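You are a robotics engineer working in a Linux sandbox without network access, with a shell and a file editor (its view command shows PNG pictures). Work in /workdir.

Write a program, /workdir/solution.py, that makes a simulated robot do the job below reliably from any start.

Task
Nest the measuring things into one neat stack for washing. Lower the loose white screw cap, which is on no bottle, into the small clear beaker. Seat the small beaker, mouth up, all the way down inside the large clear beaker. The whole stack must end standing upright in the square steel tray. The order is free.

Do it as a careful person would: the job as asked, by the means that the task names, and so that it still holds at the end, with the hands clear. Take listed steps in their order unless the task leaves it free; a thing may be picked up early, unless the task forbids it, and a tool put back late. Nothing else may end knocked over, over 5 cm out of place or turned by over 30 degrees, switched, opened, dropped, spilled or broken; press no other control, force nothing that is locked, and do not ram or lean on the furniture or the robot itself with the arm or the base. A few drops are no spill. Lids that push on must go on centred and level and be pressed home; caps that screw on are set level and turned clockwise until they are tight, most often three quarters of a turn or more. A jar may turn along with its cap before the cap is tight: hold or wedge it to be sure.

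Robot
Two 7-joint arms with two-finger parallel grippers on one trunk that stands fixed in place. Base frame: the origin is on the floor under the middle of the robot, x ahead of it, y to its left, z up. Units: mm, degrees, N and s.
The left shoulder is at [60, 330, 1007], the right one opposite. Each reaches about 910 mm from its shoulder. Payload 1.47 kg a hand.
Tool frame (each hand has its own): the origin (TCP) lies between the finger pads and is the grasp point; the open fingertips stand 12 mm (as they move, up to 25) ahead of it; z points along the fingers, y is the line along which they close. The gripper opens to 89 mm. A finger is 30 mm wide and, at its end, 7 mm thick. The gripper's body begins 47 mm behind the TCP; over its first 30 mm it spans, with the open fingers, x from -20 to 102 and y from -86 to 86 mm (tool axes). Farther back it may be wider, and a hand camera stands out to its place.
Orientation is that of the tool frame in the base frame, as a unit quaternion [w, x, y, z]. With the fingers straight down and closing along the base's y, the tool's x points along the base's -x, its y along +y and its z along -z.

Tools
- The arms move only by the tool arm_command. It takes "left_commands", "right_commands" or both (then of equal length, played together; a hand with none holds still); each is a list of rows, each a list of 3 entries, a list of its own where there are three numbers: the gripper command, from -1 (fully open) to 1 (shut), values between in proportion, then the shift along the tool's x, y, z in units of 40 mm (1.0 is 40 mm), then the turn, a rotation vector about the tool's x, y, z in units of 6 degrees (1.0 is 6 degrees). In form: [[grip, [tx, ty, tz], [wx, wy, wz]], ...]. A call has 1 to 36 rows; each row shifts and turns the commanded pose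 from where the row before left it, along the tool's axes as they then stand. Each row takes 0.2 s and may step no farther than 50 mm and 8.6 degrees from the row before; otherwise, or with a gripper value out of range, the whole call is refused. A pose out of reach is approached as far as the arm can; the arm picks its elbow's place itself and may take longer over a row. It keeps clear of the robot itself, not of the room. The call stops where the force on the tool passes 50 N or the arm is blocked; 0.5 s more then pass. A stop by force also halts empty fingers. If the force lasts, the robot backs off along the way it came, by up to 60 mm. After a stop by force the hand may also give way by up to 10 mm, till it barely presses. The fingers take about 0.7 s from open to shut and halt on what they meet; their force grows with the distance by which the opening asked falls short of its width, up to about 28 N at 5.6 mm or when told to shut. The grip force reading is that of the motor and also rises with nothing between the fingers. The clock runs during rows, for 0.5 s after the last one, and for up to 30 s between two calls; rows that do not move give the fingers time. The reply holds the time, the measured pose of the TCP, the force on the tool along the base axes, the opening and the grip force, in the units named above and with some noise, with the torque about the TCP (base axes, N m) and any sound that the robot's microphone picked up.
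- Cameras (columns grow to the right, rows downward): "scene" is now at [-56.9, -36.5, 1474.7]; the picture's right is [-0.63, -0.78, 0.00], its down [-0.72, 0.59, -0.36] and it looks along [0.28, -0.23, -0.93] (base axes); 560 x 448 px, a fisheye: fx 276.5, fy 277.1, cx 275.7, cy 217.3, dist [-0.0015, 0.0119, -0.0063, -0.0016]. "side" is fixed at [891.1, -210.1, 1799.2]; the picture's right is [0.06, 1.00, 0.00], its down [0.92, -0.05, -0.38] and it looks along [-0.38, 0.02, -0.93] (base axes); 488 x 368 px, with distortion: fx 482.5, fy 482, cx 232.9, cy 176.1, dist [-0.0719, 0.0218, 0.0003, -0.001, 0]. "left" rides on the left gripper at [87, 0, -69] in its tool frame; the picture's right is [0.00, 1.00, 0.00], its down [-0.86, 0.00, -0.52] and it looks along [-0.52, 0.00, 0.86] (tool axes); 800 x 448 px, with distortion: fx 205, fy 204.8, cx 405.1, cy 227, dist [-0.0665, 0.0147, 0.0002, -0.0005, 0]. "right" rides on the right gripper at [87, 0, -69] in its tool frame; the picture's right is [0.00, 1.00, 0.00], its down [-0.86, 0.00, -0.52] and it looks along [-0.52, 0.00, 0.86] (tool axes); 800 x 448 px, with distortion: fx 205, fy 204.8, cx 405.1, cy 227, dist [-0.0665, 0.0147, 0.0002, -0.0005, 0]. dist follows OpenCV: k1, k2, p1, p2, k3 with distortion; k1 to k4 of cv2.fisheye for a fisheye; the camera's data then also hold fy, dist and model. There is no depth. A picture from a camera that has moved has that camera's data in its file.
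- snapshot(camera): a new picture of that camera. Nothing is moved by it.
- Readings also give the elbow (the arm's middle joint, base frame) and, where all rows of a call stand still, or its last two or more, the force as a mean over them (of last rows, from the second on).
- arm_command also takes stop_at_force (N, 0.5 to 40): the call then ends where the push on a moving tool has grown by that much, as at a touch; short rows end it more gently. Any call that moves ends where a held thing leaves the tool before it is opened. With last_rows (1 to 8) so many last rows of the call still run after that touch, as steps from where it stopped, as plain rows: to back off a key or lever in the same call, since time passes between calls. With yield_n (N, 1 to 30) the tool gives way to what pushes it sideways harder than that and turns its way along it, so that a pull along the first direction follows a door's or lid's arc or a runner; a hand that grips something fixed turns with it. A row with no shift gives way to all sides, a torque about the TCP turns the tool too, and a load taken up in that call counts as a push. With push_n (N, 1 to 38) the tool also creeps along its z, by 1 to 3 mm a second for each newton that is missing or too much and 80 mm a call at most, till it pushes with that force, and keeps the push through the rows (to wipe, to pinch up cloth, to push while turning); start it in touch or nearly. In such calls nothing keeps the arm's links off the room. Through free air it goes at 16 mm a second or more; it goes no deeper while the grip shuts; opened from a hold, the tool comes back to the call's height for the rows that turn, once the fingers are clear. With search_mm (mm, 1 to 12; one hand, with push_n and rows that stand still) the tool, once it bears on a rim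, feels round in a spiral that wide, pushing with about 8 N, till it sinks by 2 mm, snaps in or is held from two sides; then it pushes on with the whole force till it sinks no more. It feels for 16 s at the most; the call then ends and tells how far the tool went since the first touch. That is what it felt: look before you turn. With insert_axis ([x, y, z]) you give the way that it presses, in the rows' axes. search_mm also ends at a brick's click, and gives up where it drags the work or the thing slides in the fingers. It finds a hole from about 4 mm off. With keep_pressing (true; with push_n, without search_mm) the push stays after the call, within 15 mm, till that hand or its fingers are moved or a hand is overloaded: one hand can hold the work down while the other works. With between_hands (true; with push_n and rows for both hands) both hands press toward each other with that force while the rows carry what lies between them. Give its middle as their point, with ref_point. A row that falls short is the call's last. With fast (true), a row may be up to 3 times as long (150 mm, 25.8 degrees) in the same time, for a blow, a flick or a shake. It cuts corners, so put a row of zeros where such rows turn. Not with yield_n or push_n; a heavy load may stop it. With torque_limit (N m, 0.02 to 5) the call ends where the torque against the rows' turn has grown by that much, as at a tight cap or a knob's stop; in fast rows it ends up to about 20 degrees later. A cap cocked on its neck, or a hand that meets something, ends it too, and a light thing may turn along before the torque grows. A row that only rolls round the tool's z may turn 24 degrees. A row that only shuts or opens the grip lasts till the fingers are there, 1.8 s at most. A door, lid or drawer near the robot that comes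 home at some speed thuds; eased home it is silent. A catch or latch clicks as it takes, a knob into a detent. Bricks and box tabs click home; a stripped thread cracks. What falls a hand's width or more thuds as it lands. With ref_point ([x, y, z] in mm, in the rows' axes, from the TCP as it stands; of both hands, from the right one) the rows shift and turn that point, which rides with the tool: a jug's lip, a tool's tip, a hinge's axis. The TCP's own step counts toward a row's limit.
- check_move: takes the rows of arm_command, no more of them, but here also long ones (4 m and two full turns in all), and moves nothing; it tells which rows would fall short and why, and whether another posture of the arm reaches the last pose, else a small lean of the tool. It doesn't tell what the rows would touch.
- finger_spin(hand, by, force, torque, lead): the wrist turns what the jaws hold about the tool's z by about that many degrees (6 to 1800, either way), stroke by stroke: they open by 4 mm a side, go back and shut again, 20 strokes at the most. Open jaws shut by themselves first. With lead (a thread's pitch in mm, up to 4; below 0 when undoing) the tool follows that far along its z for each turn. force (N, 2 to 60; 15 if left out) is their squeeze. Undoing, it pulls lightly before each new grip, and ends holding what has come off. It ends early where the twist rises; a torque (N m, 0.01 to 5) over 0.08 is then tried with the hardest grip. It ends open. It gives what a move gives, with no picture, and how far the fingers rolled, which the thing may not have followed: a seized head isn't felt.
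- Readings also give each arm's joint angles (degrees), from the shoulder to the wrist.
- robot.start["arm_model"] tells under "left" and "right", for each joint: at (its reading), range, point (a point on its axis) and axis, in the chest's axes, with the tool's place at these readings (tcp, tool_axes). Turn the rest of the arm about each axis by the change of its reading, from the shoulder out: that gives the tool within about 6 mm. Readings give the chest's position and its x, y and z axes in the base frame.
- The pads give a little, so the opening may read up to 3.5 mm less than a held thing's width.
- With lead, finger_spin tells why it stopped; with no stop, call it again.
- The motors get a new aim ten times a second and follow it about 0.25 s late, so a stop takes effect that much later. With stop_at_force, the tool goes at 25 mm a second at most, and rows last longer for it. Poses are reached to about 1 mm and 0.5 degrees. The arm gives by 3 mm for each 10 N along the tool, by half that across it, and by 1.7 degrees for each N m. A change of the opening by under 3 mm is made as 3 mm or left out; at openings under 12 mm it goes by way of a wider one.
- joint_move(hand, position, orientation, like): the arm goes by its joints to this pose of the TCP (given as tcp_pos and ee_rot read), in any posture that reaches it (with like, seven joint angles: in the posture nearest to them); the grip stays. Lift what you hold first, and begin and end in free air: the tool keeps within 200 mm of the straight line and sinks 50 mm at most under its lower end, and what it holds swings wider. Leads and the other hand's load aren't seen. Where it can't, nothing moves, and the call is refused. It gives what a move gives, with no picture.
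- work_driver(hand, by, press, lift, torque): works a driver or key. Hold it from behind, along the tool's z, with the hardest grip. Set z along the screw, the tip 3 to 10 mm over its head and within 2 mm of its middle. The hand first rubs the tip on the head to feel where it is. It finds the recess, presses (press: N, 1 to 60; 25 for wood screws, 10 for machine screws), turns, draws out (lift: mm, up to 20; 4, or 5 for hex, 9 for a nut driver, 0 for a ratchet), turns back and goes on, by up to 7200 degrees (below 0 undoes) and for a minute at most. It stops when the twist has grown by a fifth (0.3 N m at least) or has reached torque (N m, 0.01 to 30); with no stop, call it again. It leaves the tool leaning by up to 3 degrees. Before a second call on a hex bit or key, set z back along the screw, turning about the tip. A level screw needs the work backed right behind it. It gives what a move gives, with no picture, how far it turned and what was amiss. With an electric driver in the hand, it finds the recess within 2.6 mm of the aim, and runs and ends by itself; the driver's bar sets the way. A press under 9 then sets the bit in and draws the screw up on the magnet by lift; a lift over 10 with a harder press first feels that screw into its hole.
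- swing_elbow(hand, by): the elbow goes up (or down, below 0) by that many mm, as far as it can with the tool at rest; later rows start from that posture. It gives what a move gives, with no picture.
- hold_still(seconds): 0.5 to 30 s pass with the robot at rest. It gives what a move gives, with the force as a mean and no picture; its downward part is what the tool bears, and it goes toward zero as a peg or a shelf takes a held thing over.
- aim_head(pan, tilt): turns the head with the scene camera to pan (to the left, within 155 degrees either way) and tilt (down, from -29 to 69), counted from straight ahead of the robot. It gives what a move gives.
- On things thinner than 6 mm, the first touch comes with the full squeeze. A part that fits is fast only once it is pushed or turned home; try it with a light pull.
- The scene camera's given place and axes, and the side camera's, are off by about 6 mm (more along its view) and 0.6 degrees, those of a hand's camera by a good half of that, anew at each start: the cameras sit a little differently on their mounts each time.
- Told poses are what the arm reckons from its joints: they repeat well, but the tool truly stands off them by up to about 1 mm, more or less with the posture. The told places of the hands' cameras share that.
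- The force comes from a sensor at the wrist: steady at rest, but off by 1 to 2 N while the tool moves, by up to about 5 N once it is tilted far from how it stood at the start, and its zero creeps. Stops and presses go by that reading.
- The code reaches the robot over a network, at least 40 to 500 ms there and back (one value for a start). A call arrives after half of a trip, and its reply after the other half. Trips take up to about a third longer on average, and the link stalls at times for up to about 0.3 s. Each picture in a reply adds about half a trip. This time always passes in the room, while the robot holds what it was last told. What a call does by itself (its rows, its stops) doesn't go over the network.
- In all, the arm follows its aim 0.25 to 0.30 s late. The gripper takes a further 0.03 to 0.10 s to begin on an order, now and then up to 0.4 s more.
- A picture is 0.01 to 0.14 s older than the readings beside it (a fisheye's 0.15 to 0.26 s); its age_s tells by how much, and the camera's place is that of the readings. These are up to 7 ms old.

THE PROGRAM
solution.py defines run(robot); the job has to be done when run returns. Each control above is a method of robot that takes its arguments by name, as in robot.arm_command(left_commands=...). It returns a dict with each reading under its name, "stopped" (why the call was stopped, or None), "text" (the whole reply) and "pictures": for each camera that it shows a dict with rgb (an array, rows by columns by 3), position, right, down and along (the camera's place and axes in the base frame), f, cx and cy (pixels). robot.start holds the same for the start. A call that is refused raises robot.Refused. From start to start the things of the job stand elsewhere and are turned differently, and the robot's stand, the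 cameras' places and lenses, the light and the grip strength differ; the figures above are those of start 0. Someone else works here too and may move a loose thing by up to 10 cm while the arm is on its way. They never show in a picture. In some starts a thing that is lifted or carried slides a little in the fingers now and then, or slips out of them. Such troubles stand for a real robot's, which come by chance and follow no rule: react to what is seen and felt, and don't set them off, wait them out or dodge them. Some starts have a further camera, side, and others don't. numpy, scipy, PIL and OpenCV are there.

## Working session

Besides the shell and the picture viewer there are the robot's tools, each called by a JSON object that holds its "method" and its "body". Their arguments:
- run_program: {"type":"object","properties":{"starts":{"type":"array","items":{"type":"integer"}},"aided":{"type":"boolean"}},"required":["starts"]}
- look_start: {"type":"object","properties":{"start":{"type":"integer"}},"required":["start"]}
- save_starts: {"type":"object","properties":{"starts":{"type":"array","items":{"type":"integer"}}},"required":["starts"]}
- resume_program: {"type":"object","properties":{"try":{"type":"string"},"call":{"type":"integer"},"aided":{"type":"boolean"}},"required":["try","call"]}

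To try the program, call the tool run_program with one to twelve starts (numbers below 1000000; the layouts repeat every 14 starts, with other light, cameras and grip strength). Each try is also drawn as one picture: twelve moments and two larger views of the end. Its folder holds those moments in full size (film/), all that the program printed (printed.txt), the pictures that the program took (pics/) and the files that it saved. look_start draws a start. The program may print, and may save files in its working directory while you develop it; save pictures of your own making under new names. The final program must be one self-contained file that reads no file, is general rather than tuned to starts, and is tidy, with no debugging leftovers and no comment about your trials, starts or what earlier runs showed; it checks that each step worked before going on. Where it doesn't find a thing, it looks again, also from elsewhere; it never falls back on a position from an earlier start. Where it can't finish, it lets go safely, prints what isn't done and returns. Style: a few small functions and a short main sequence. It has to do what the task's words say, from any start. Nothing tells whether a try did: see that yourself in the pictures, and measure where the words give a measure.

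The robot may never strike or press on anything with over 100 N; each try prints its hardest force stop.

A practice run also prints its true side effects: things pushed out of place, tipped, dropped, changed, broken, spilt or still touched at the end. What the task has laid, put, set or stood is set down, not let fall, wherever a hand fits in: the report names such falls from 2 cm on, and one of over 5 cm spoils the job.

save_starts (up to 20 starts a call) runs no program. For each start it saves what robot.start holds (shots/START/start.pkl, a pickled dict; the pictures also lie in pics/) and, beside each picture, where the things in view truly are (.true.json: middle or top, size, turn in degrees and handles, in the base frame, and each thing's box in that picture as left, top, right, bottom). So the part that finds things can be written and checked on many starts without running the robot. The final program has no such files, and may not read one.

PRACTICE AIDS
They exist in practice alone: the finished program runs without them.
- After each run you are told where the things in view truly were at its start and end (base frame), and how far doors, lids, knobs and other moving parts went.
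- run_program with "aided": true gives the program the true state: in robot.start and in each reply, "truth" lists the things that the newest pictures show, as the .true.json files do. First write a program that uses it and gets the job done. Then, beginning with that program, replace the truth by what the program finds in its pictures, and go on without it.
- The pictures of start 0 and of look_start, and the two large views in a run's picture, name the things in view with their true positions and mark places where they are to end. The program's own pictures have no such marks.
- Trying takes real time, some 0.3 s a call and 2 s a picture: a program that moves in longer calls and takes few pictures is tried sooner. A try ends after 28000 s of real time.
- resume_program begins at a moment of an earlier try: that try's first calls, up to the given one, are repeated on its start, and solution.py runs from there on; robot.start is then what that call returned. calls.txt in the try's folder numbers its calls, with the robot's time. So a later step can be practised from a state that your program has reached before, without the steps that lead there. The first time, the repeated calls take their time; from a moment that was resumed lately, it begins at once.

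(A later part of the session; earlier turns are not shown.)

View /tmp/m.png

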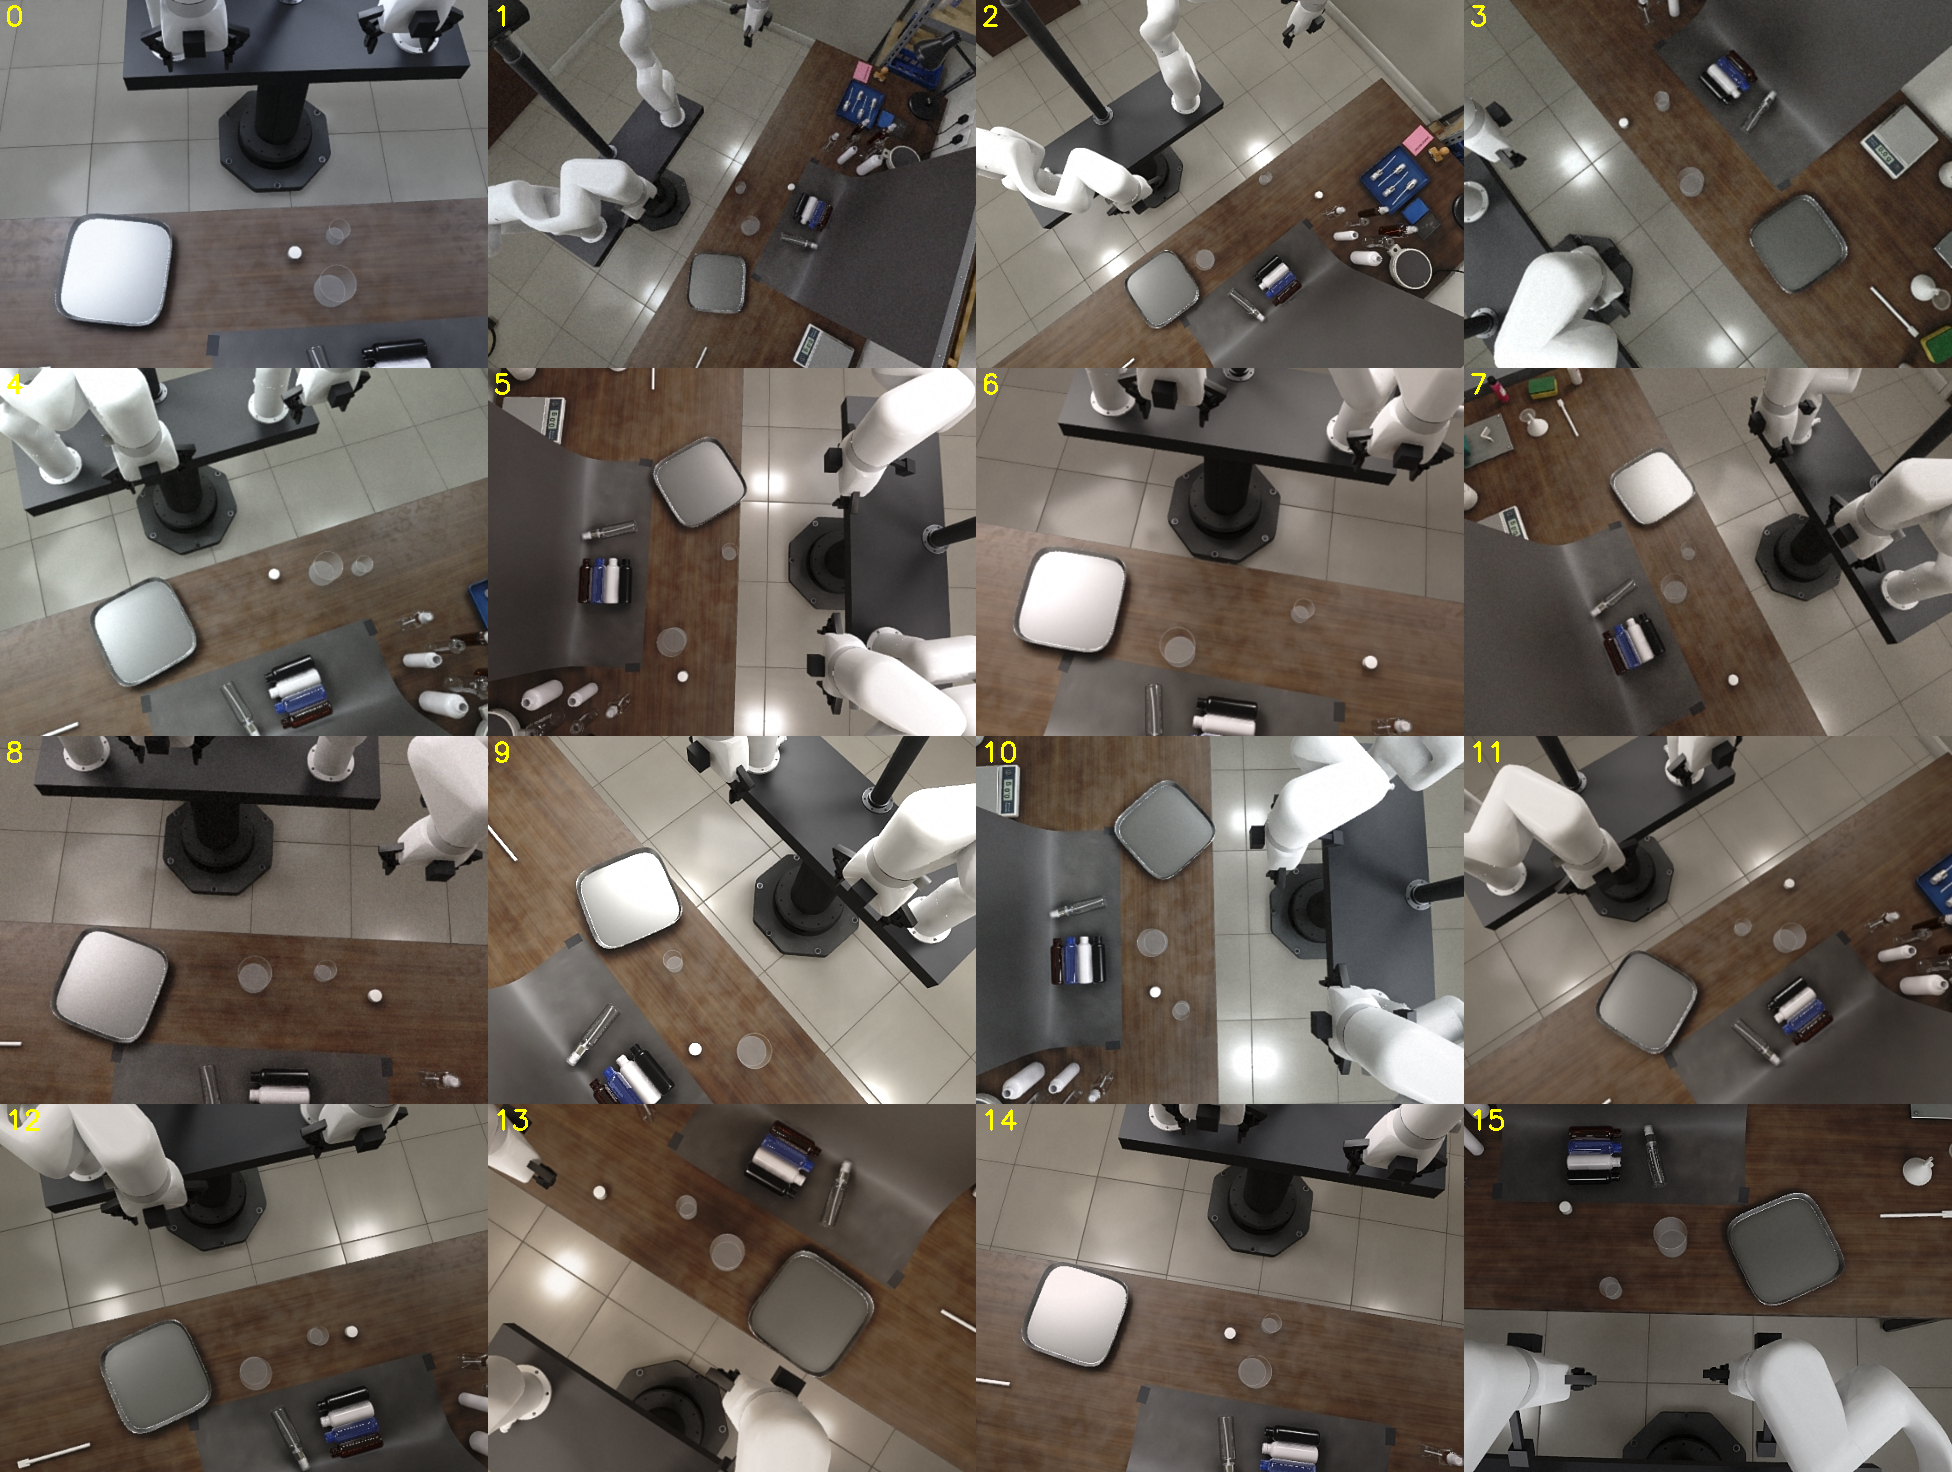

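```bash
cd /workdir; mkdir -p dev; cat > dev/base.py <<'E'
import numpy as np, cv2, pickle, json
from scipy.spatial.transform import Rotation as Rot

def quat_to_R(q): return Rot.from_quat([q[1],q[2],q[3],q[0]]).as_matrix()
def R_to_quat(R):
    q=Rot.from_matrix(R).as_quat(); return [float(q[3]),float(q[0]),float(q[1]),float(q[2])]
def toolR(yaw,tilt=0):
    """yaw: direction of the tool's x (camera side); tilt>0 points the fingers toward the camera side"""
    return Rot.from_euler('z',yaw,degrees=True).as_matrix()@Rot.from_euler('y',-tilt,degrees=True).as_matrix()@np.diag([1.,-1,-1])
class Bot:
    def __init__(s,robot):
        s.r=robot; s.last=robot.start; s.grip={'left':-1.,'right':-1.}; s.truth={}; s.note(robot.start); s.n=0
    def note(s,rep):
        if 'left_tcp_pos' in rep: s.last=rep
        for t in rep.get('truth',[]) or []: s.truth[t['name']]=t
        return rep
    def pose(s,h): return np.array(s.last[h+'_tcp_pos'],float),quat_to_R(s.last[h+'_ee_rot'])
    def rows(s,h,p,R=None,step=40,ang=8):
        p0,R0=s.pose(h); R=R0 if R is None else R; p=np.array(p,float)
        rv=Rot.from_matrix(R0.T@R).as_rotvec()
        n=int(max(1,np.ceil(np.linalg.norm(p-p0)/step),np.ceil(np.degrees(np.linalg.norm(rv))/ang)))
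        out=[]
        for i in range(n):
            Ri=R0@Rot.from_rotvec(rv*i/n).as_matrix()
            out.append([s.grip[h],(Ri.T@(p-p0)/n/40).tolist(),(np.degrees(rv)/n/6).tolist()])
        return out
    def move(s,h,p,R=None,step=40,**kw):
        rows=s.rows(h,p,R,step)
        for i in range(0,len(rows),36):
            rep=s.note(s.r.arm_command(**{h+'_commands':rows[i:i+36]},**kw))
            if rep['stopped']: print('stopped',rep['stopped']); break
        print(h,'->',np.round(p,1),'at',rep[h+'_tcp_pos'],'F',rep[h+'_force'],'open',rep[h+'_opening'],'q',rep[h+'_joint angles'],'t',rep['t'])
        return rep
    def jaw(s,h,mm,n=1):
        s.grip[h]=float(np.clip(1-2*mm/89,-1,1))
        rep=s.note(s.r.arm_command(**{h+'_commands':[[s.grip[h],[0,0,0],[0,0,0]]]*n}))
        print(h,'jaw',mm,'open',rep[h+'_opening'],'gf',rep[h+'_gripper_force'],'F',rep[h+'_force'],'at',rep[h+'_tcp_pos'])
        return rep
    def snap(s,cam,name=None):
        rep=s.note(s.r.snapshot(camera=cam)); pic=rep['pictures'][cam]
        s.n+=1
        pickle.dump(dict(pic=pic,rep={k:v for k,v in rep.items() if k!='pictures'}),open(f'{name or "snap%03d"%s.n}.pkl','wb'))
        return pic
E
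cat > dev/e1.py <<'E'
def run(robot):
    b=Bot(robot)
    print(robot.start.get('truth'))
    rep=b.move('left',[560,300,1000],toolR(180))
    print(rep['text']); print(list(rep), list(rep['pictures']))
    pic=b.snap('left'); print(b.last['text'])
    rep=robot.check_move(left_commands=b.rows('left',[739,0,850],toolR(180),400,90)); print(rep)
    b.move('left',[613,279,900],toolR(180)); b.snap('left')
    b.move('left',[633,378,880],toolR(180)); b.snap('left')
    b.move('left',[579,157,900],toolR(180))
    b.move('left',[579,157,830],toolR(180)); b.snap('left')
    b.move('left',[500,100,1050],toolR(180))
    # right camera looks at left fingers
    b.move('left',[540,60,1000],toolR(90))
    b.move('right',[500,-140,1000],toolR(-90,-30)); b.snap('right')
    b.move('left',[540,60,1000],toolR(180)); b.snap('right')
    b.move('left',[520,0,1000],toolR(180)); b.snap('right')
    b.jaw('left',43); b.snap('right');b.snap('left')
    b.jaw('left',0); b.snap('right');b.snap('left')
E
cat dev/base.py dev/e1.py > solution.py
```

```text
(no output)
```

{"method": "run_program", "body": {"starts": [4], "aided": true}}

```text
start 4: the program ran to its end; ended at 25 s after 24 calls; force stops 0; side effects: none; picture: runs/002_start4/film.png
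truly, at the start (base frame, mm): spare screw cap middle [579.0, 157.0, 789.0], turned -46.0 degrees; beaker small top [633.0, 378.0, 784.0], turned -34.0 degrees; small beaker middle [633.0, 378.0, 808.0], turned -34.0 degrees; beaker top [613.0, 279.0, 784.0], turned -79.0 degrees; large beaker middle [613.0, 279.0, 824.0], turned -79.0 degrees; drip tray top [612.0, -206.0, 784.0], turned -79.0 degrees; drip tray middle [612.0, -206.0, 791.0], turned -79.0 degrees
truly, at the end (base frame, mm): spare screw cap middle [579.0, 157.0, 789.0], turned -46.0 degrees; beaker small top [633.0, 378.0, 784.0], turned -34.0 degrees; small beaker middle [633.0, 378.0, 808.0], turned -34.0 degrees; beaker top [613.0, 279.0, 784.0], turned -79.0 degrees; large beaker middle [613.0, 279.0, 824.0], turned -79.0 degrees; drip tray top [612.0, -206.0, 784.0], turned -79.0 degrees; drip tray middle [612.0, -206.0, 791.0], turned -79.0 degrees; round bottle middle [817.0, 111.0, 799.0], turned 2.0 degrees; round bottle middle [858.0, -34.0, 799.0], turned 103.0 degrees; round bottle middle [855.0, 111.0, 799.0], turned 2.0 degrees; round bottle middle [893.0, 112.0, 799.0], turned 1.0 degrees; treatment pump middle [868.0, -31.0, 799.0], turned 103.0 degrees
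truly, parts that move: clear square bottle pump head slides from 0 (shut) to 5 (open) mm: -0 at the start, -0 to -0 on the way, -0 at the end; brown slim bottle pump head slides from 0 (shut) to 5 (open) mm: -0 at the start, -0 to -0 on the way, -0 at the end
23.0], 'yaw': -78.0, 'tilt': 0, 'foot_top_z': [786.0, 910.0]}, {'name': 'square bottle', 'centre': [803.0, 435.0, 838.0], 'size': [36.0, 36.0, 116.0], 'yaw': -78.0, 'tilt': 0, 'foot_top_z': [780.0, 896.0]}, {'name': 'round bottle', 'centre': [817.0, 111.0, 799.0], 'size': [38.0, 38.0, 125.0], 'yaw': 2.0, 'tilt': 90, 'foot_top_z': [777.0, 821.0]}, {'name': 'slim bottle', 'centre': [895.0, 410.0, 854.0], 'size': [33.0, 33.0, 148.0], 'yaw': -90.0, 'tilt': 0, 'foot_top_z': [780.0, 928.0]}, {'name': 'slim bottle', 'centre': [885.0, 475.0, 854.0], 'size': [33.0, 33.0, 148.0], 'yaw': -90.0, 'tilt': 0, 'foot_top_z': [780.0, 928.0]}, {'name': 'round bottle', 'centre': [855.0, 111.0, 799.0], 'size': [38.0, 38.0, 125.0], 'yaw': 2.0, 'tilt': 90, 'foot_top_z': [777.0, 821.0]}, {'name': 'overcap', 'centre': [890.0, 545.0, 946.0], 'size': [22.0, 22.0, 27.0], 'yaw': -90.0, 'tilt': 0, 'foot_top_z': [932.0, 960.0]}, {'name': 'brown slim bottle pump head', 'centre': [890.0, 545.0, 948.0], 'handles': [[890.0, 545.0, 956.0]], 'moves': 'slides', 'axis': [0.0, 0.0, -1.0], 'now': -0.0, 'shut_open': [0.0, 5.0]}], 'pictures': {}}
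left -> [613 279 900] at [612.7, 277.6, 900.6] F [-0.2, -0.1, -0.4] open 88.8 q [126.0, -57.5, -95.2, 98.6, -58.3, 80.7, -139.5] t 4.2
left -> [633 378 880] at [634.2, 378.7, 880.2] F [-0.4, -0.8, -0.4] open 88.8 q [120.1, -60.6, -98.2, 94.2, -61.0, 80.7, -150.4] t 5.4
left -> [579 157 900] at [579.0, 157.4, 899.9] F [0.4, -0.1, 0.1] open 88.8 q [138.0, -55.8, -95.7, 100.2, -56.6, 79.8, -126.6] t 8.1
left -> [579 157 830] at [579.6, 157.2, 830.2] F [-0.2, -0.4, 0.2] open 88.8 q [139.3, -60.2, -101.9, 103.8, -62.5, 73.1, -124.2] t 9.0
left -> [ 500  100 1050] at [498.6, 101.1, 1049.1] F [0.1, -0.3, -0.3] open 88.8 q [136.2, -44.8, -78.5, 97.1, -43.9, 92.8, -120.7] t 11.2
left -> [ 540   60 1000] at [528.9, 69.0, 1012.5] F [-0.3, -0.2, -0.4] open 88.8 q [162.0, -87.3, -53.5, 88.8, -87.5, 126.3, -175.3] t 15.0
right -> [ 500 -140 1000] at [478.1, -123.4, 1024.7] F [0.0, 0.3, 0.0] open 88.8 q [143.2, -109.6, -41.5, 118.2, -83.4, 116.3, -175.4] t 18.4
left -> [ 540   60 1000] at [540.0, 59.4, 999.8] F [0.0, -0.4, -0.2] open 88.8 q [163.2, -87.1, -55.6, 86.6, -88.7, 124.5, -108.4] t 20.9
left -> [ 520    0 1000] at [519.7, 0.3, 1000.2] F [0.1, -0.3, -0.1] open 88.8 q [171.0, -85.0, -57.6, 82.4, -88.8, 122.9, -104.8] t 22.0
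left jaw 43 open 42.9 gf 0.1 F [0.0, 0.0, 0.0] at [519.5, 0.2, 1000.0]
left jaw 0 open 0.0 gf 15.9 F [0.1, 0.1, 0.2] at [519.5, 0.2, 1000.0]
```

```bash
cd /workdir; ls runs/002_start4 runs/002_start4/pics; cut -c1-900 runs/002_start4/printed.txt | head -70; cat runs/002_start4/calls.txt | cut -c1-200
```

```text
runs/002_start4:
calls.txt
film
film.png
pics
printed.txt
snap001.pkl
snap002.pkl
snap003.pkl
snap004.pkl
snap005.pkl
snap006.pkl
snap007.pkl
snap008.pkl
snap009.pkl
snap010.pkl
snap011.pkl
solution.py

runs/002_start4/pics:
000_left.json
000_left.png
000_right.json
000_right.png
000_scene.json
000_scene.png
000_side.json
000_side.png
002_left.json
002_left.png
005_left.json
005_left.png
008_left.json
008_left.png
011_left.json
011_left.png
017_right.json
017_right.png
019_right.json
019_right.png
021_right.json
021_right.png
023_right.json
023_right.png
024_left.json
024_left.png
027_right.json
027_right.png
028_left.json
028_left.png
[{'name': 'spare screw cap', 'centre': [579.0, 157.0, 789.0], 'size': [27.0, 27.0, 18.0], 'yaw': -46.0, 'tilt': 0, 'foot_top_z': [780.0, 798.0]}, {'name': 'beaker small', 'top': [633.0, 378.0, 784.0], 'size': [26.0, 26.0], 'yaw': -34.0}, {'name': 'small beaker', 'centre': [633.0, 378.0, 808.0], 'size': [44.0, 43.0, 56.0], 'yaw': -34.0, 'tilt': 0, 'foot_top_z': [780.0, 836.0]}, {'name': 'beaker', 'top': [613.0, 279.0, 784.0], 'size': [47.0, 47.0], 'yaw': -79.0}, {'name': 'large beaker', 'centre': [613.0, 279.0, 824.0], 'size': [72.0, 70.0, 88.0], 'yaw': -79.0, 'tilt': 0, 'foot_top_z': [780.0, 868.0]}, {'name': 'drip tray', 'top': [612.0, -206.0, 784.0], 'size': [159.0, 159.0], 'yaw': -79.0}, {'name': 'drip tray', 'centre': [612.0, -206.0, 791.0], 'size': [228.0, 228.0, 21.0], 'yaw': -79.0, 'tilt': 0, 'foot_top_z': [780.0, 801.0]}]
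left -> [ 560  300 1000] at [560.3, 300.3, 999.3] F [-0.3, 0.0, 0.4] open 88.8 q [113.5, -51.4, -80.5, 101.7, -50.3, 90.2, -141.4] t 2.8
t: 2.8
left_tcp_pos: [560.3, 300.3, 999.3]
left_ee_rot: [-0.002, 0.0, 1.0, 0.001]
left_force: [-0.3, 0.0, 0.4]
left_wrist_torque: [0.01, -0.04, 0.0]
left_opening: 88.8
left_gripper_force: 0.1
left_joint angles: [113.5, -51.4, -80.5, 101.7, -50.3, 90.2, -141.4]
left_elbow: [197.0, 514.1, 1196.9]
right_tcp_pos: [388.6, -49.7, 1125.0]
right_ee_rot: [0.001, 0.0, 1.0, 0.0]
right_force: [0.1, 0.2, -0.3]
right_wrist_torque: [-0.02, 0.03, 0.01]
right_opening: 88.8
right_gripper_force: 0.1
right_joint angles: [36.6, -8.1, 3.5, 99.8, 0.5, 88.2, -139.9]
right_elbow: [66.9, -320.8, 1304.0]
left joints allow a turn about the tool's z of: [40.0, -340.0]
chest position: [0.1, 0.1, 1006.9]
chest axes: [[1.0, -0.0001, 0.0], [0.0001, 1.0, 0.0], [0.0, 0.0, 1.0]]
head pan, tilt: [7.0, 40.0]
['stopped', 'text', 't', 'left_tcp_pos', 'left_ee_rot', 'left_force', 'left_wrist_torque', 'left_opening', 'left_gripper_force', 'left_joint angles', 'left_elbow', 'right_tcp_pos', 'right_ee_rot', 'right_force', 'right_wrist_torque', 'right_opening', 'right_gripper_force', 'right_joint angles', 'right_elbow', "left joints allow a turn about the tool's z of", 'chest position', 'chest axes', 'head pan, tilt', 'truth', 'pictures'] []
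t: 2.8
left_tcp_pos: [560.3, 300.3, 999.3]
left_ee_rot: [-0.002, 0.0, 1.0, 0.001]
left_force: [-0.3, 0.0, 0.4]
left_wrist_torque: [0.01, -0.04, 0.0]
left_opening: 88.8
left_gripper_force: 0.1
left_joint angles: [113.5, -51.4, -80.5, 101.7, -50.3, 90.2, -141.4]
left_elbow: [197.0, 514.1, 1196.9]
right_tcp_pos: [388.6, -49.7, 1125.0]
right_ee_rot: [0.001, 0.0, 1.0, 0.0]
right_force: [0.1, 0.2, -0.3]
right_wrist_torque: [-0.02, 0.03, 0.01]
right_opening: 88.8
right_gripper_force: 0.1
right_joint angles: [36.6, -8.1, 3.5, 99.8, 0.5, 88.2, -139.9]
right_elbow: [66.9, -320.8, 1304.0]
left joints allow a turn about the tool's z of: [40.0, -340.0]
chest position: [0.1, 0.1, 1006.9]
chest axes: [[1.0, -0.0001, 0.0], [0.0001, 1.0, 0.0], [0.0, 0.0, 1.0]]
head pan, tilt: [7.0, 40.0]
{'stopped': None, 'text': 'left hand would fall short: row 1 (row 1: joint 1 at its end (1 is at the shoulder); short by 84.0 mm and 0.0 degrees; no clear posture reaches the last pose from here; it does with the tool turned by [0.0, -30.0, 0.0] degrees about the base axes)', 'left hand would fall short': 'row 1 (row 1: joint 1 at its end (1 is at the shoulder); short by 84.0 mm and 0.0 degrees; no clear posture reaches the last pose from here; it does with the tool turned by [0.0, -30.0, 0.0] degrees about the base axes)', 'truth': [{'name': 'spare screw cap', 'centre': [579.0, 157.0, 789.0], 'size': [27.0, 27.0, 18.0], 'yaw': -46.0, 'tilt': 0, 'foot_top_z': [780.0, 798.0]}, {'name': 'beaker small', 'top': [633.0, 378.0, 784.0], 'size': [26.0, 26.0], 'yaw': -34.0}, {'name': 'small beaker', 'centre': [633.0, 378.0, 808.0], 'size': [44.0, 43.0, 56.0], 'yaw': -34.0, 'tilt': 0, 'foot_top_z'
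left -> [613 279 900] at [612.7, 277.6, 900.6] F [-0.2, -0.1, -0.4] open 88.8 q [126.0, -57.5, -95.2, 98.6, -58.3, 80.7, -139.5] t 4.2
left -> [633 378 880] at [634.2, 378.7, 880.2] F [-0.4, -0.8, -0.4] open 88.8 q [120.1, -60.6, -98.2, 94.2, -61.0, 80.7, -150.4] t 5.4
left -> [579 157 900] at [579.0, 157.4, 899.9] F [0.4, -0.1, 0.1] open 88.8 q [138.0, -55.8, -95.7, 100.2, -56.6, 79.8, -126.6] t 8.1
left -> [579 157 830] at [579.6, 157.2, 830.2] F [-0.2, -0.4, 0.2] open 88.8 q [139.3, -60.2, -101.9, 103.8, -62.5, 73.1, -124.2] t 9.0
left -> [ 500  100 1050] at [498.6, 101.1, 1049.1] F [0.1, -0.3, -0.3] open 88.8 q [136.2, -44.8, -78.5, 97.1, -43.9, 92.8, -120.7] t 11.2
left -> [ 540   60 1000] at [528.9, 69.0, 1012.5] F [-0.3, -0.2, -0.4] open 88.8 q [162.0, -87.3, -53.5, 88.8, -87.5, 126.3, -175.3] t 15.0
right -> [ 500 -140 1000] at [478.1, -123.4, 1024.7] F [0.0, 0.3, 0.0] open 88.8 q [143.2, -109.6, -41.5, 118.2, -83.4, 116.3, -175.4] t 18.4
left -> [ 540   60 1000] at [540.0, 59.4, 999.8] F [0.0, -0.4, -0.2] open 88.8 q [163.2, -87.1, -55.6, 86.6, -88.7, 124.5, -108.4] t 20.9
left -> [ 520    0 1000] at [519.7, 0.3, 1000.2] F [0.1, -0.3, -0.1] open 88.8 q [171.0, -85.0, -57.6, 82.4, -88.8, 122.9, -104.8] t 22.0
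left jaw 43 open 42.9 gf 0.1 F [0.0, 0.0, 0.0] at [519.5, 0.2, 1000.0]
left jaw 0 open 0.0 gf 15.9 F [0.1, 0.1, 0.2] at [519.5, 0.2, 1000.0]
1 2.8 s arm_command
2 2.8 s snapshot
3 2.9 s check_move
4 4.2 s arm_command
5 4.2 s snapshot
6 5.4 s arm_command
7 5.5 s snapshot
8 8.1 s arm_command
9 9.0 s arm_command
10 9.1 s snapshot
11 11.2 s arm_command
12 15.0 s arm_command
13 18.4 s arm_command
14 18.5 s snapshot
15 20.9 s arm_command
16 20.9 s snapshot
17 22.0 s arm_command
18 22.0 s snapshot
19 23.2 s arm_command
20 23.3 s snapshot
21 23.4 s snapshot
22 24.6 s arm_command
23 24.6 s snapshot
24 24.7 s snapshot
```

View /workdir/runs/002_start4/film.png

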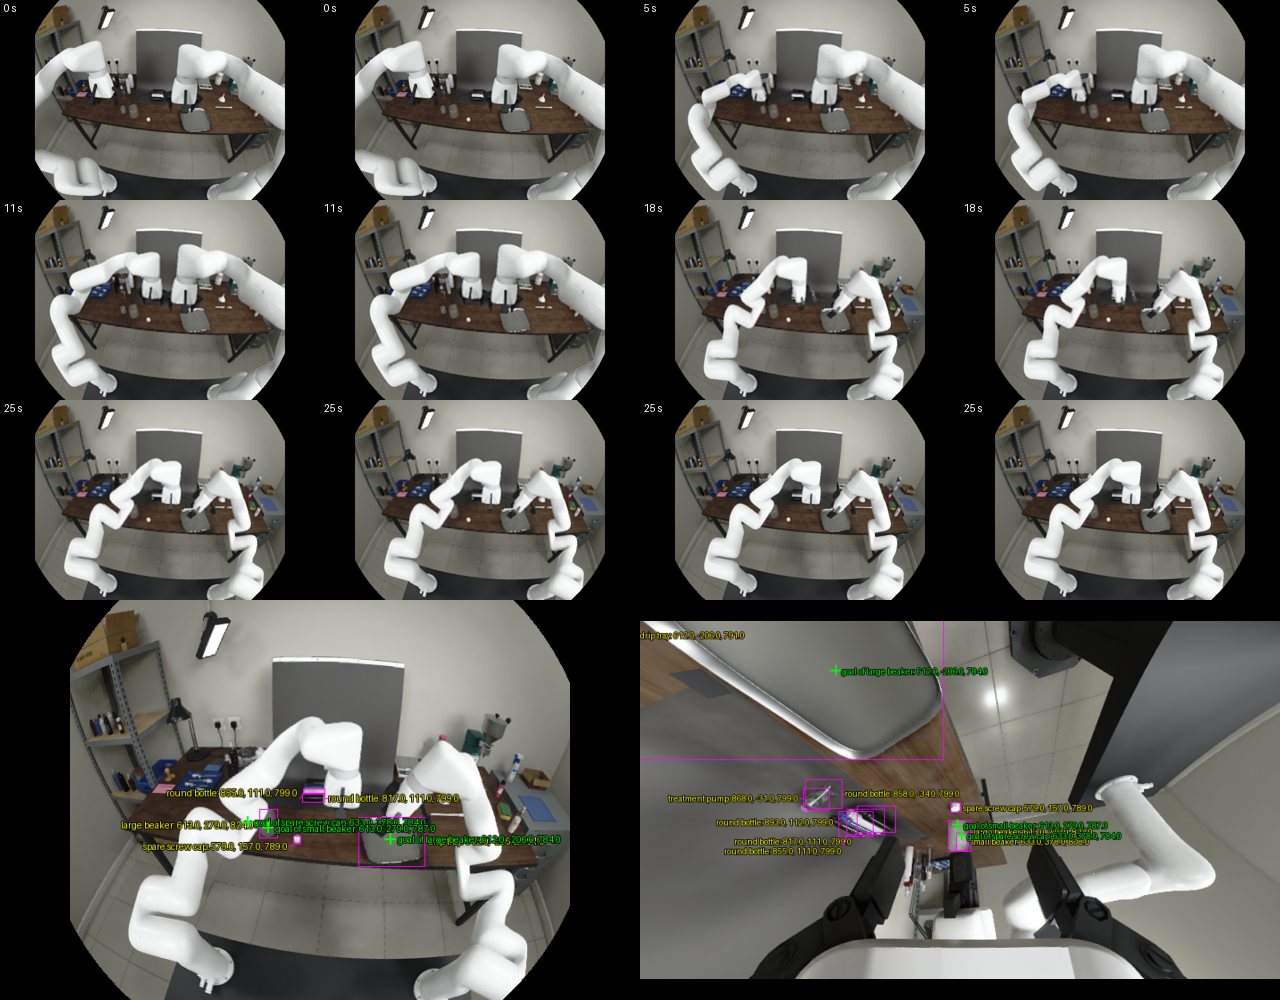

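```bash
cd /workdir; cat > dev/tile.py <<'E'
import sys,cv2,numpy as np
cols=int(sys.argv[1]); ims=[cv2.imread(f) for f in sys.argv[2:]]
h=max(i.shape[0] for i in ims); w=max(i.shape[1] for i in ims)
ims=[cv2.copyMakeBorder(i,0,h-i.shape[0],0,w-i.shape[1],0) for i in ims]
while len(ims)%cols: ims.append(ims[0]*0)
cv2.imwrite('/tmp/m.png',np.vstack([np.hstack(ims[i:i+cols]) for i in range(0,len(ims),cols)]))
E
P=runs/002_start4/pics; python3 dev/tile.py 2 $P/002_left.png $P/005_left.png $P/008_left.png $P/011_left.png $P/024_left.png $P/028_left.png
```

```text
(no output)
```

View /tmp/m.png

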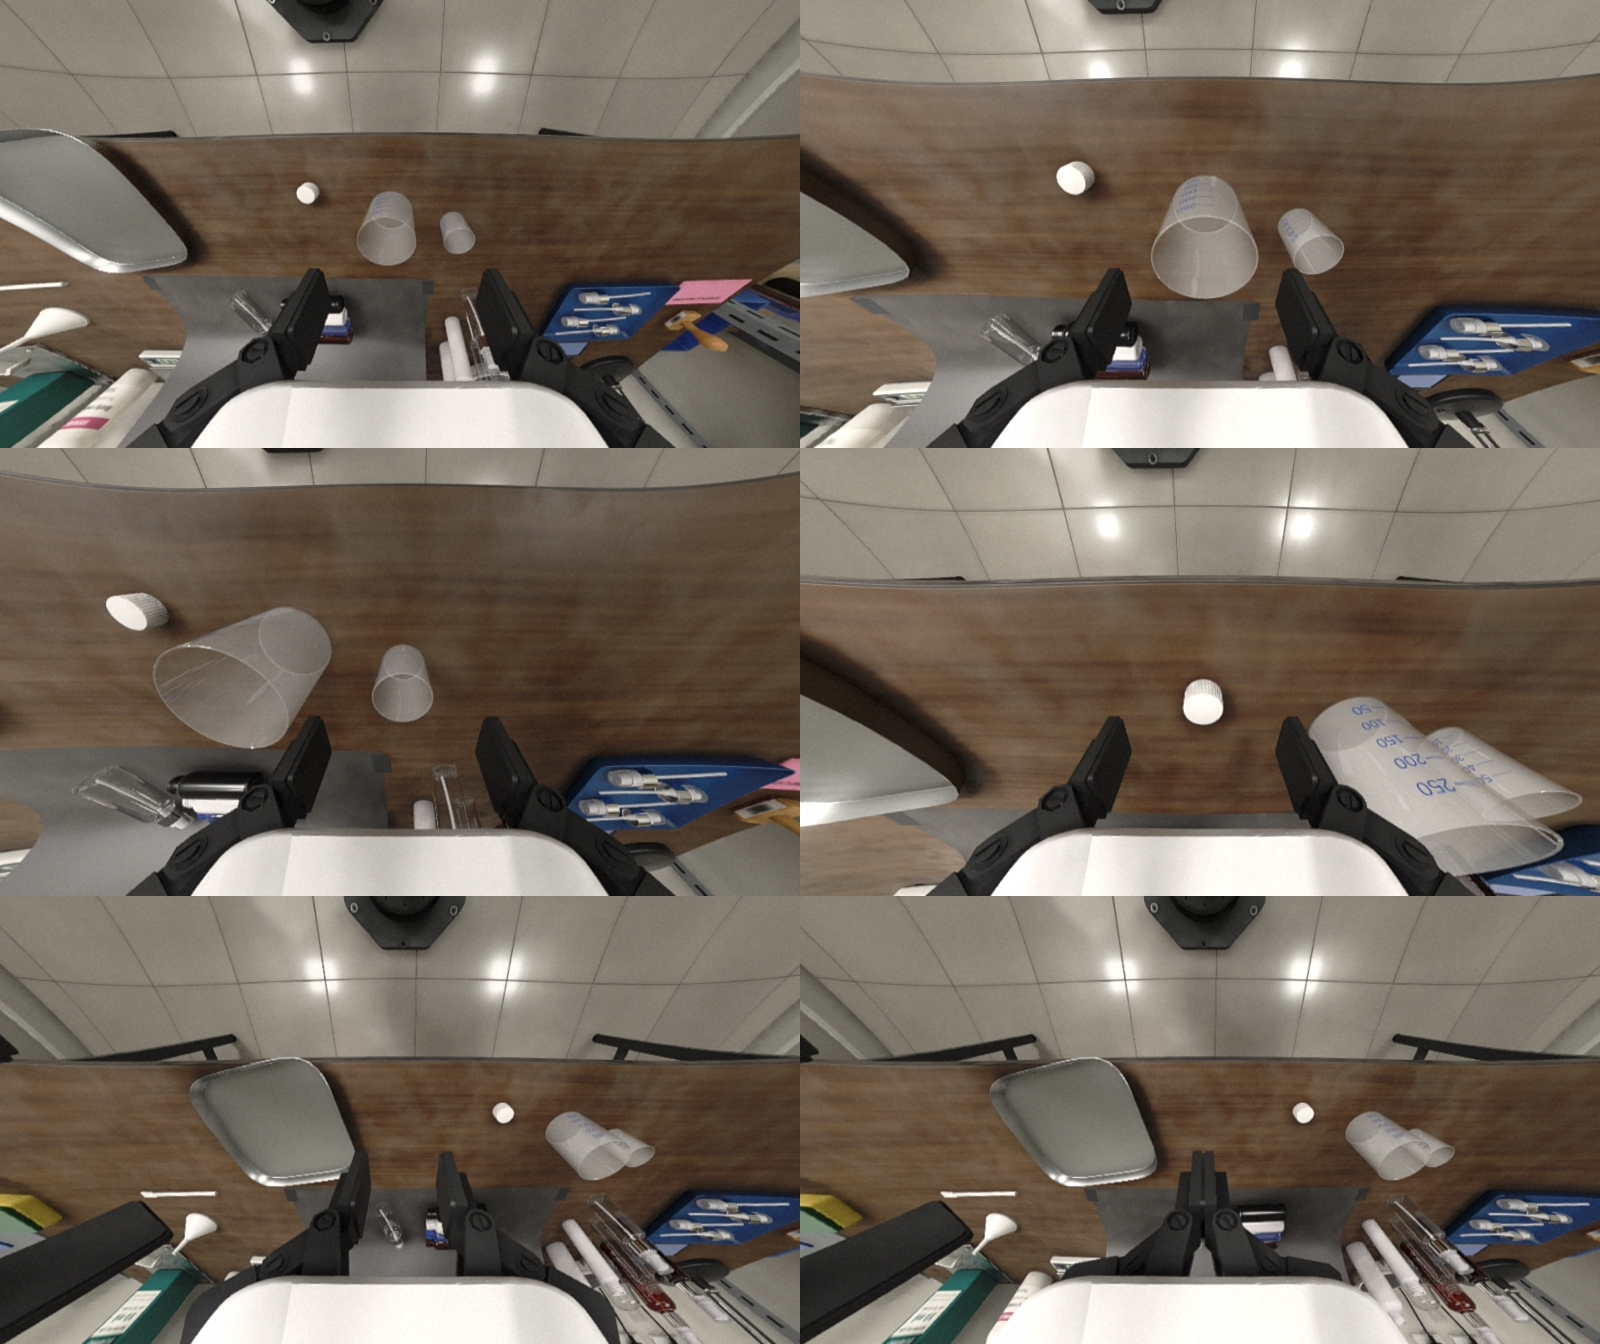

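```bash
cd /workdir; P=runs/002_start4/pics; python3 - <<'E'
import cv2,numpy as np
P='runs/002_start4/pics/'
ims=[cv2.imread(P+f) for f in ['017_right.png','019_right.png','023_right.png','027_right.png']]
ims=[cv2.resize(np.uint8(255*(i[270:410,300:500]/255.)**0.55),None,fx=4,fy=4,interpolation=cv2.INTER_CUBIC) for i in ims]
cv2.imwrite('/tmp/m.png',np.vstack([np.hstack(ims[:2]),np.hstack(ims[2:])]))
E
```

```text
(no output)
```

View /tmp/m.png

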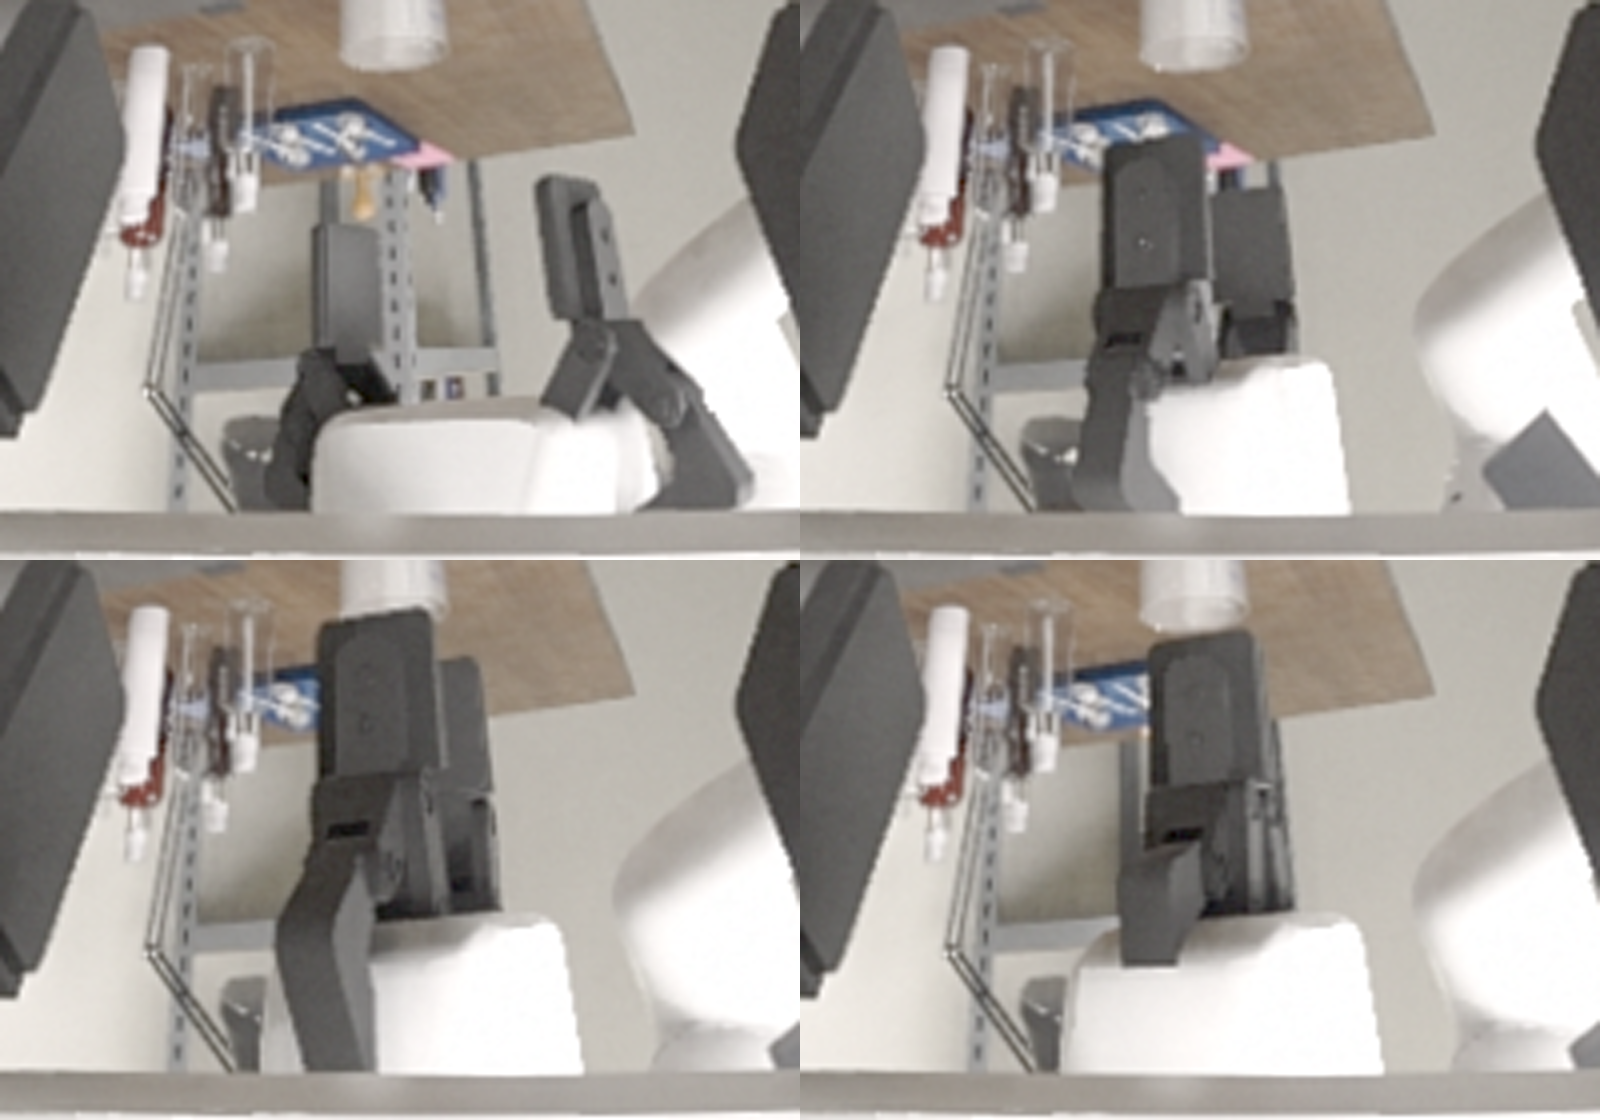

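```bash
cd /workdir; cat > dev/e2.py <<'E'
def tr(b,n):
    t=b.truth[n]; print('   TRUE',n,t.get('centre'),t.get('tilt'),t.get('foot_top_z'))
def run(robot):
    b=Bot(robot)
    R=toolR(0)
    rep=b.note(robot.joint_move(hand='left',position=[560,200,1000],orientation=R_to_quat(R),like=[0,20,0,100,0,80,0]))
    print(rep['text'])
    b.move('left',[540,260,900],toolR(-90))
    b.move('left',[560,60,900],toolR(0))
    for w in (0,27,43,70,89):
        b.jaw('left',w); b.move('left',[560,60,815],R)
        b.move('left',[560,60,785],R,step=2,stop_at_force=4)
        b.move('left',[560,60,820],R)
    b.move('left',[560,60,900],R)
    b.jaw('left',45)
    b.move('left',[579,157,900],R); b.snap('left')
    b.move('left',[579,157,780+13+25],R); b.snap('left')
    b.jaw('left',24); b.snap('left'); tr(b,'spare screw cap')
    b.move('left',[579,157,930],R); b.snap('left'); tr(b,'spare screw cap')
    b.move('left',[633,378,930],R); b.move('left',[633,378,880],R); b.snap('left')
    b.move('left',[633,378,845],R,step=2,stop_at_force=3); b.snap('left'); tr(b,'spare screw cap'); tr(b,'small beaker')
    p,_=b.pose('left'); b.move('left',p+[0,0,1.5],R)
    b.jaw('left',33); b.snap('left'); tr(b,'spare screw cap'); tr(b,'small beaker')
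    b.move('left',[633,378,900],R); b.snap('left')
    # wall pinch
    b.jaw('left',20)
    b.move('left',[633,378-15,880],R); b.snap('left')
    b.move('left',[633,378-15,836-12+25],R,step=2,stop_at_force=3); b.snap('left'); tr(b,'small beaker')
    b.jaw('left',0); b.snap('left'); tr(b,'small beaker')
    b.move('left',[633,378-15,950],R); b.snap('left'); tr(b,'small beaker')
    b.move('left',[613,279-10,950],R); b.snap('left'); tr(b,'small beaker')
    b.move('left',[613,279-10,900],R,step=4,stop_at_force=3); b.snap('left'); tr(b,'small beaker'); tr(b,'large beaker')
    b.move('left',[613,279-10,840],R,step=2,stop_at_force=3); b.snap('left'); tr(b,'small beaker'); tr(b,'large beaker')
    b.jaw('left',14); b.snap('left'); tr(b,'small beaker'); tr(b,'large beaker')
    b.move('left',[613,279-10,930],R,step=10); b.snap('left'); tr(b,'small beaker'); tr(b,'large beaker'); tr(b,'spare screw cap')
E
cat dev/base.py dev/e2.py > solution.py
```

```text
(no output)
```

{"method": "run_program", "body": {"starts": [4], "aided": true}}

```text
start 4: the program ran to its end; ended at 77 s after 62 calls; force stops 0; side effects: none; picture: runs/003_start4/film.png
truly, at the start (base frame, mm): spare screw cap middle [579.0, 157.0, 789.0], turned -46.0 degrees; beaker small top [633.0, 378.0, 784.0], turned -34.0 degrees; small beaker middle [633.0, 378.0, 808.0], turned -34.0 degrees; beaker top [613.0, 279.0, 784.0], turned -79.0 degrees; large beaker middle [613.0, 279.0, 824.0], turned -79.0 degrees; drip tray top [612.0, -206.0, 784.0], turned -79.0 degrees; drip tray middle [612.0, -206.0, 791.0], turned -79.0 degrees
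truly, at the end (base frame, mm): spare screw cap middle [614.0, 284.0, 797.0], turned -45.0 degrees; beaker small top [614.0, 284.0, 788.0], turned -36.0 degrees; small beaker middle [614.0, 284.0, 812.0], turned -36.0 degrees; beaker top [614.0, 276.0, 784.0], turned -80.0 degrees; large beaker middle [614.0, 276.0, 824.0], turned -80.0 degrees; drip tray top [612.0, -206.0, 784.0], turned -79.0 degrees; overcap middle [803.0, 435.0, 914.0], turned -78.0 degrees; clear square bottle pump head middle [803.0, 435.0, 916.0], slid to -0.0 (shut 0.0, open 5.0); short treatment pump middle [803.0, 435.0, 848.0], turned -78.0 degrees; square bottle middle [803.0, 435.0, 838.0], turned -78.0 degrees; round bottle middle [817.0, 111.0, 799.0], turned 2.0 degrees; round bottle middle [855.0, 111.0, 799.0], turned 2.0 degrees; slim bottle middle [895.0, 410.0, 854.0], turned -90.0 degrees; round bottle middle [893.0, 112.0, 799.0], turned 1.0 degrees; slim bottle middle [885.0, 475.0, 854.0], turned -90.0 degrees; round bottle middle [930.0, 114.0, 799.0], turned -179.0 degrees
truly, parts that move: clear square bottle pump head slides from 0 (shut) to 5 (open) mm: -0 at the start, -0 to -0 on the way, -0 at the end; clear round bottle pump head slides from 0 (shut) to 5 (open) mm: -0 at the start, -0 to -0 on the way, -0 at the end; brown slim bottle pump head slides from 0 (shut) to 5 (open) mm: -0 at the start, -0 to -0 on the way, -0 at the end
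1 377.7 862.4] at [632.9, 377.6, 862.0] F [-0.2, -0.1, -0.1] open 26.4 q [0.3, 26.2, -5.9, 99.8, 3.3, 54.2, -6.9] t 51.2
left jaw 33 open 32.7 gf 0.1 F [-0.1, -0.1, -0.1] at [632.9, 377.6, 862.1]
   TRUE spare screw cap [632.0, 378.0, 793.0] 0 [784.0, 802.0]
   TRUE small beaker [633.0, 378.0, 808.0] 0 [780.0, 836.0]
left -> [633 378 900] at [632.3, 377.7, 899.8] F [0.0, 0.2, 0.0] open 32.7 q [0.4, 23.5, -6.0, 97.3, 2.9, 59.3, -6.6] t 53.8
left jaw 20 open 20.1 gf 0.0 F [-0.2, 0.0, 0.1] at [632.3, 377.7, 899.7]
left -> [633 363 880] at [633.5, 362.8, 879.5] F [0.1, -0.1, 0.2] open 20.1 q [1.7, 24.9, -5.7, 98.6, 2.4, 56.8, -4.8] t 56.5
left -> [633 363 849] at [633.3, 363.4, 850.0] F [0.1, 0.1, 0.0] open 20.1 q [1.2, 27.2, -5.3, 100.4, 3.3, 52.7, -5.4] t 60.4
   TRUE small beaker [633.0, 378.0, 808.0] 0 [780.0, 836.0]
left jaw 0 open 10.6 gf 23.0 F [-0.2, -0.3, 1.3] at [633.7, 363.5, 850.7]
   TRUE small beaker [634.0, 379.0, 808.0] 1 [780.0, 837.0]
left -> [633 363 950] at [632.8, 363.3, 949.9] F [-0.2, 0.1, 0.0] open 10.6 q [1.3, 20.7, -5.6, 92.9, 2.3, 66.4, -4.8] t 62.9
   TRUE small beaker [633.0, 379.0, 908.0] 1 [879.0, 936.0]
left -> [613 269 950] at [612.2, 269.5, 948.8] F [-0.2, 0.1, -0.2] open 10.6 q [8.4, 17.1, -2.4, 98.1, 0.9, 64.7, 5.8] t 64.1
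   TRUE small beaker [613.0, 285.0, 907.0] 1 [878.0, 936.0]
left -> [613 269 900] at [613.6, 268.6, 899.8] F [-0.2, 0.0, -0.3] open 10.6 q [8.4, 20.1, -2.3, 102.2, 0.7, 57.7, 5.6] t 67.4
   TRUE small beaker [614.0, 285.0, 857.0] 1 [829.0, 886.0]
   TRUE large beaker [613.0, 279.0, 824.0] 0 [780.0, 868.0]
stopped stopped in row 25 (left hand): the force on the tool changed by as much as was asked; the commanded pose now lies on the row's line, as far along as the tool got
left -> [613 269 840] at [613.7, 268.4, 854.5] F [0.1, 0.0, 0.4] open 10.6 q [8.3, 23.6, -2.1, 105.1, 0.8, 51.4, 5.6] t 73.0
   TRUE small beaker [614.0, 285.0, 812.0] 1 [784.0, 841.0]
   TRUE large beaker [613.0, 279.0, 824.0] 0 [780.0, 868.0]
left jaw 14 open 13.5 gf 0.1 F [0.0, 0.1, 0.1] at [613.7, 268.4, 854.5]
   TRUE small beaker [614.0, 284.0, 812.0] 0 [784.0, 840.0]
   TRUE large beaker [614.0, 276.0, 824.0] 0 [780.0, 868.0]
left -> [613 269 930] at [612.4, 270.1, 929.8] F [-0.1, -0.3, -0.2] open 13.5 q [8.0, 18.0, -2.2, 100.1, 1.1, 61.8, 5.7] t 76.6
   TRUE small beaker [614.0, 284.0, 812.0] 0 [784.0, 840.0]
   TRUE large beaker [614.0, 276.0, 824.0] 0 [780.0, 868.0]
   TRUE spare screw cap [614.0, 284.0, 797.0] 0 [788.0, 806.0]
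```

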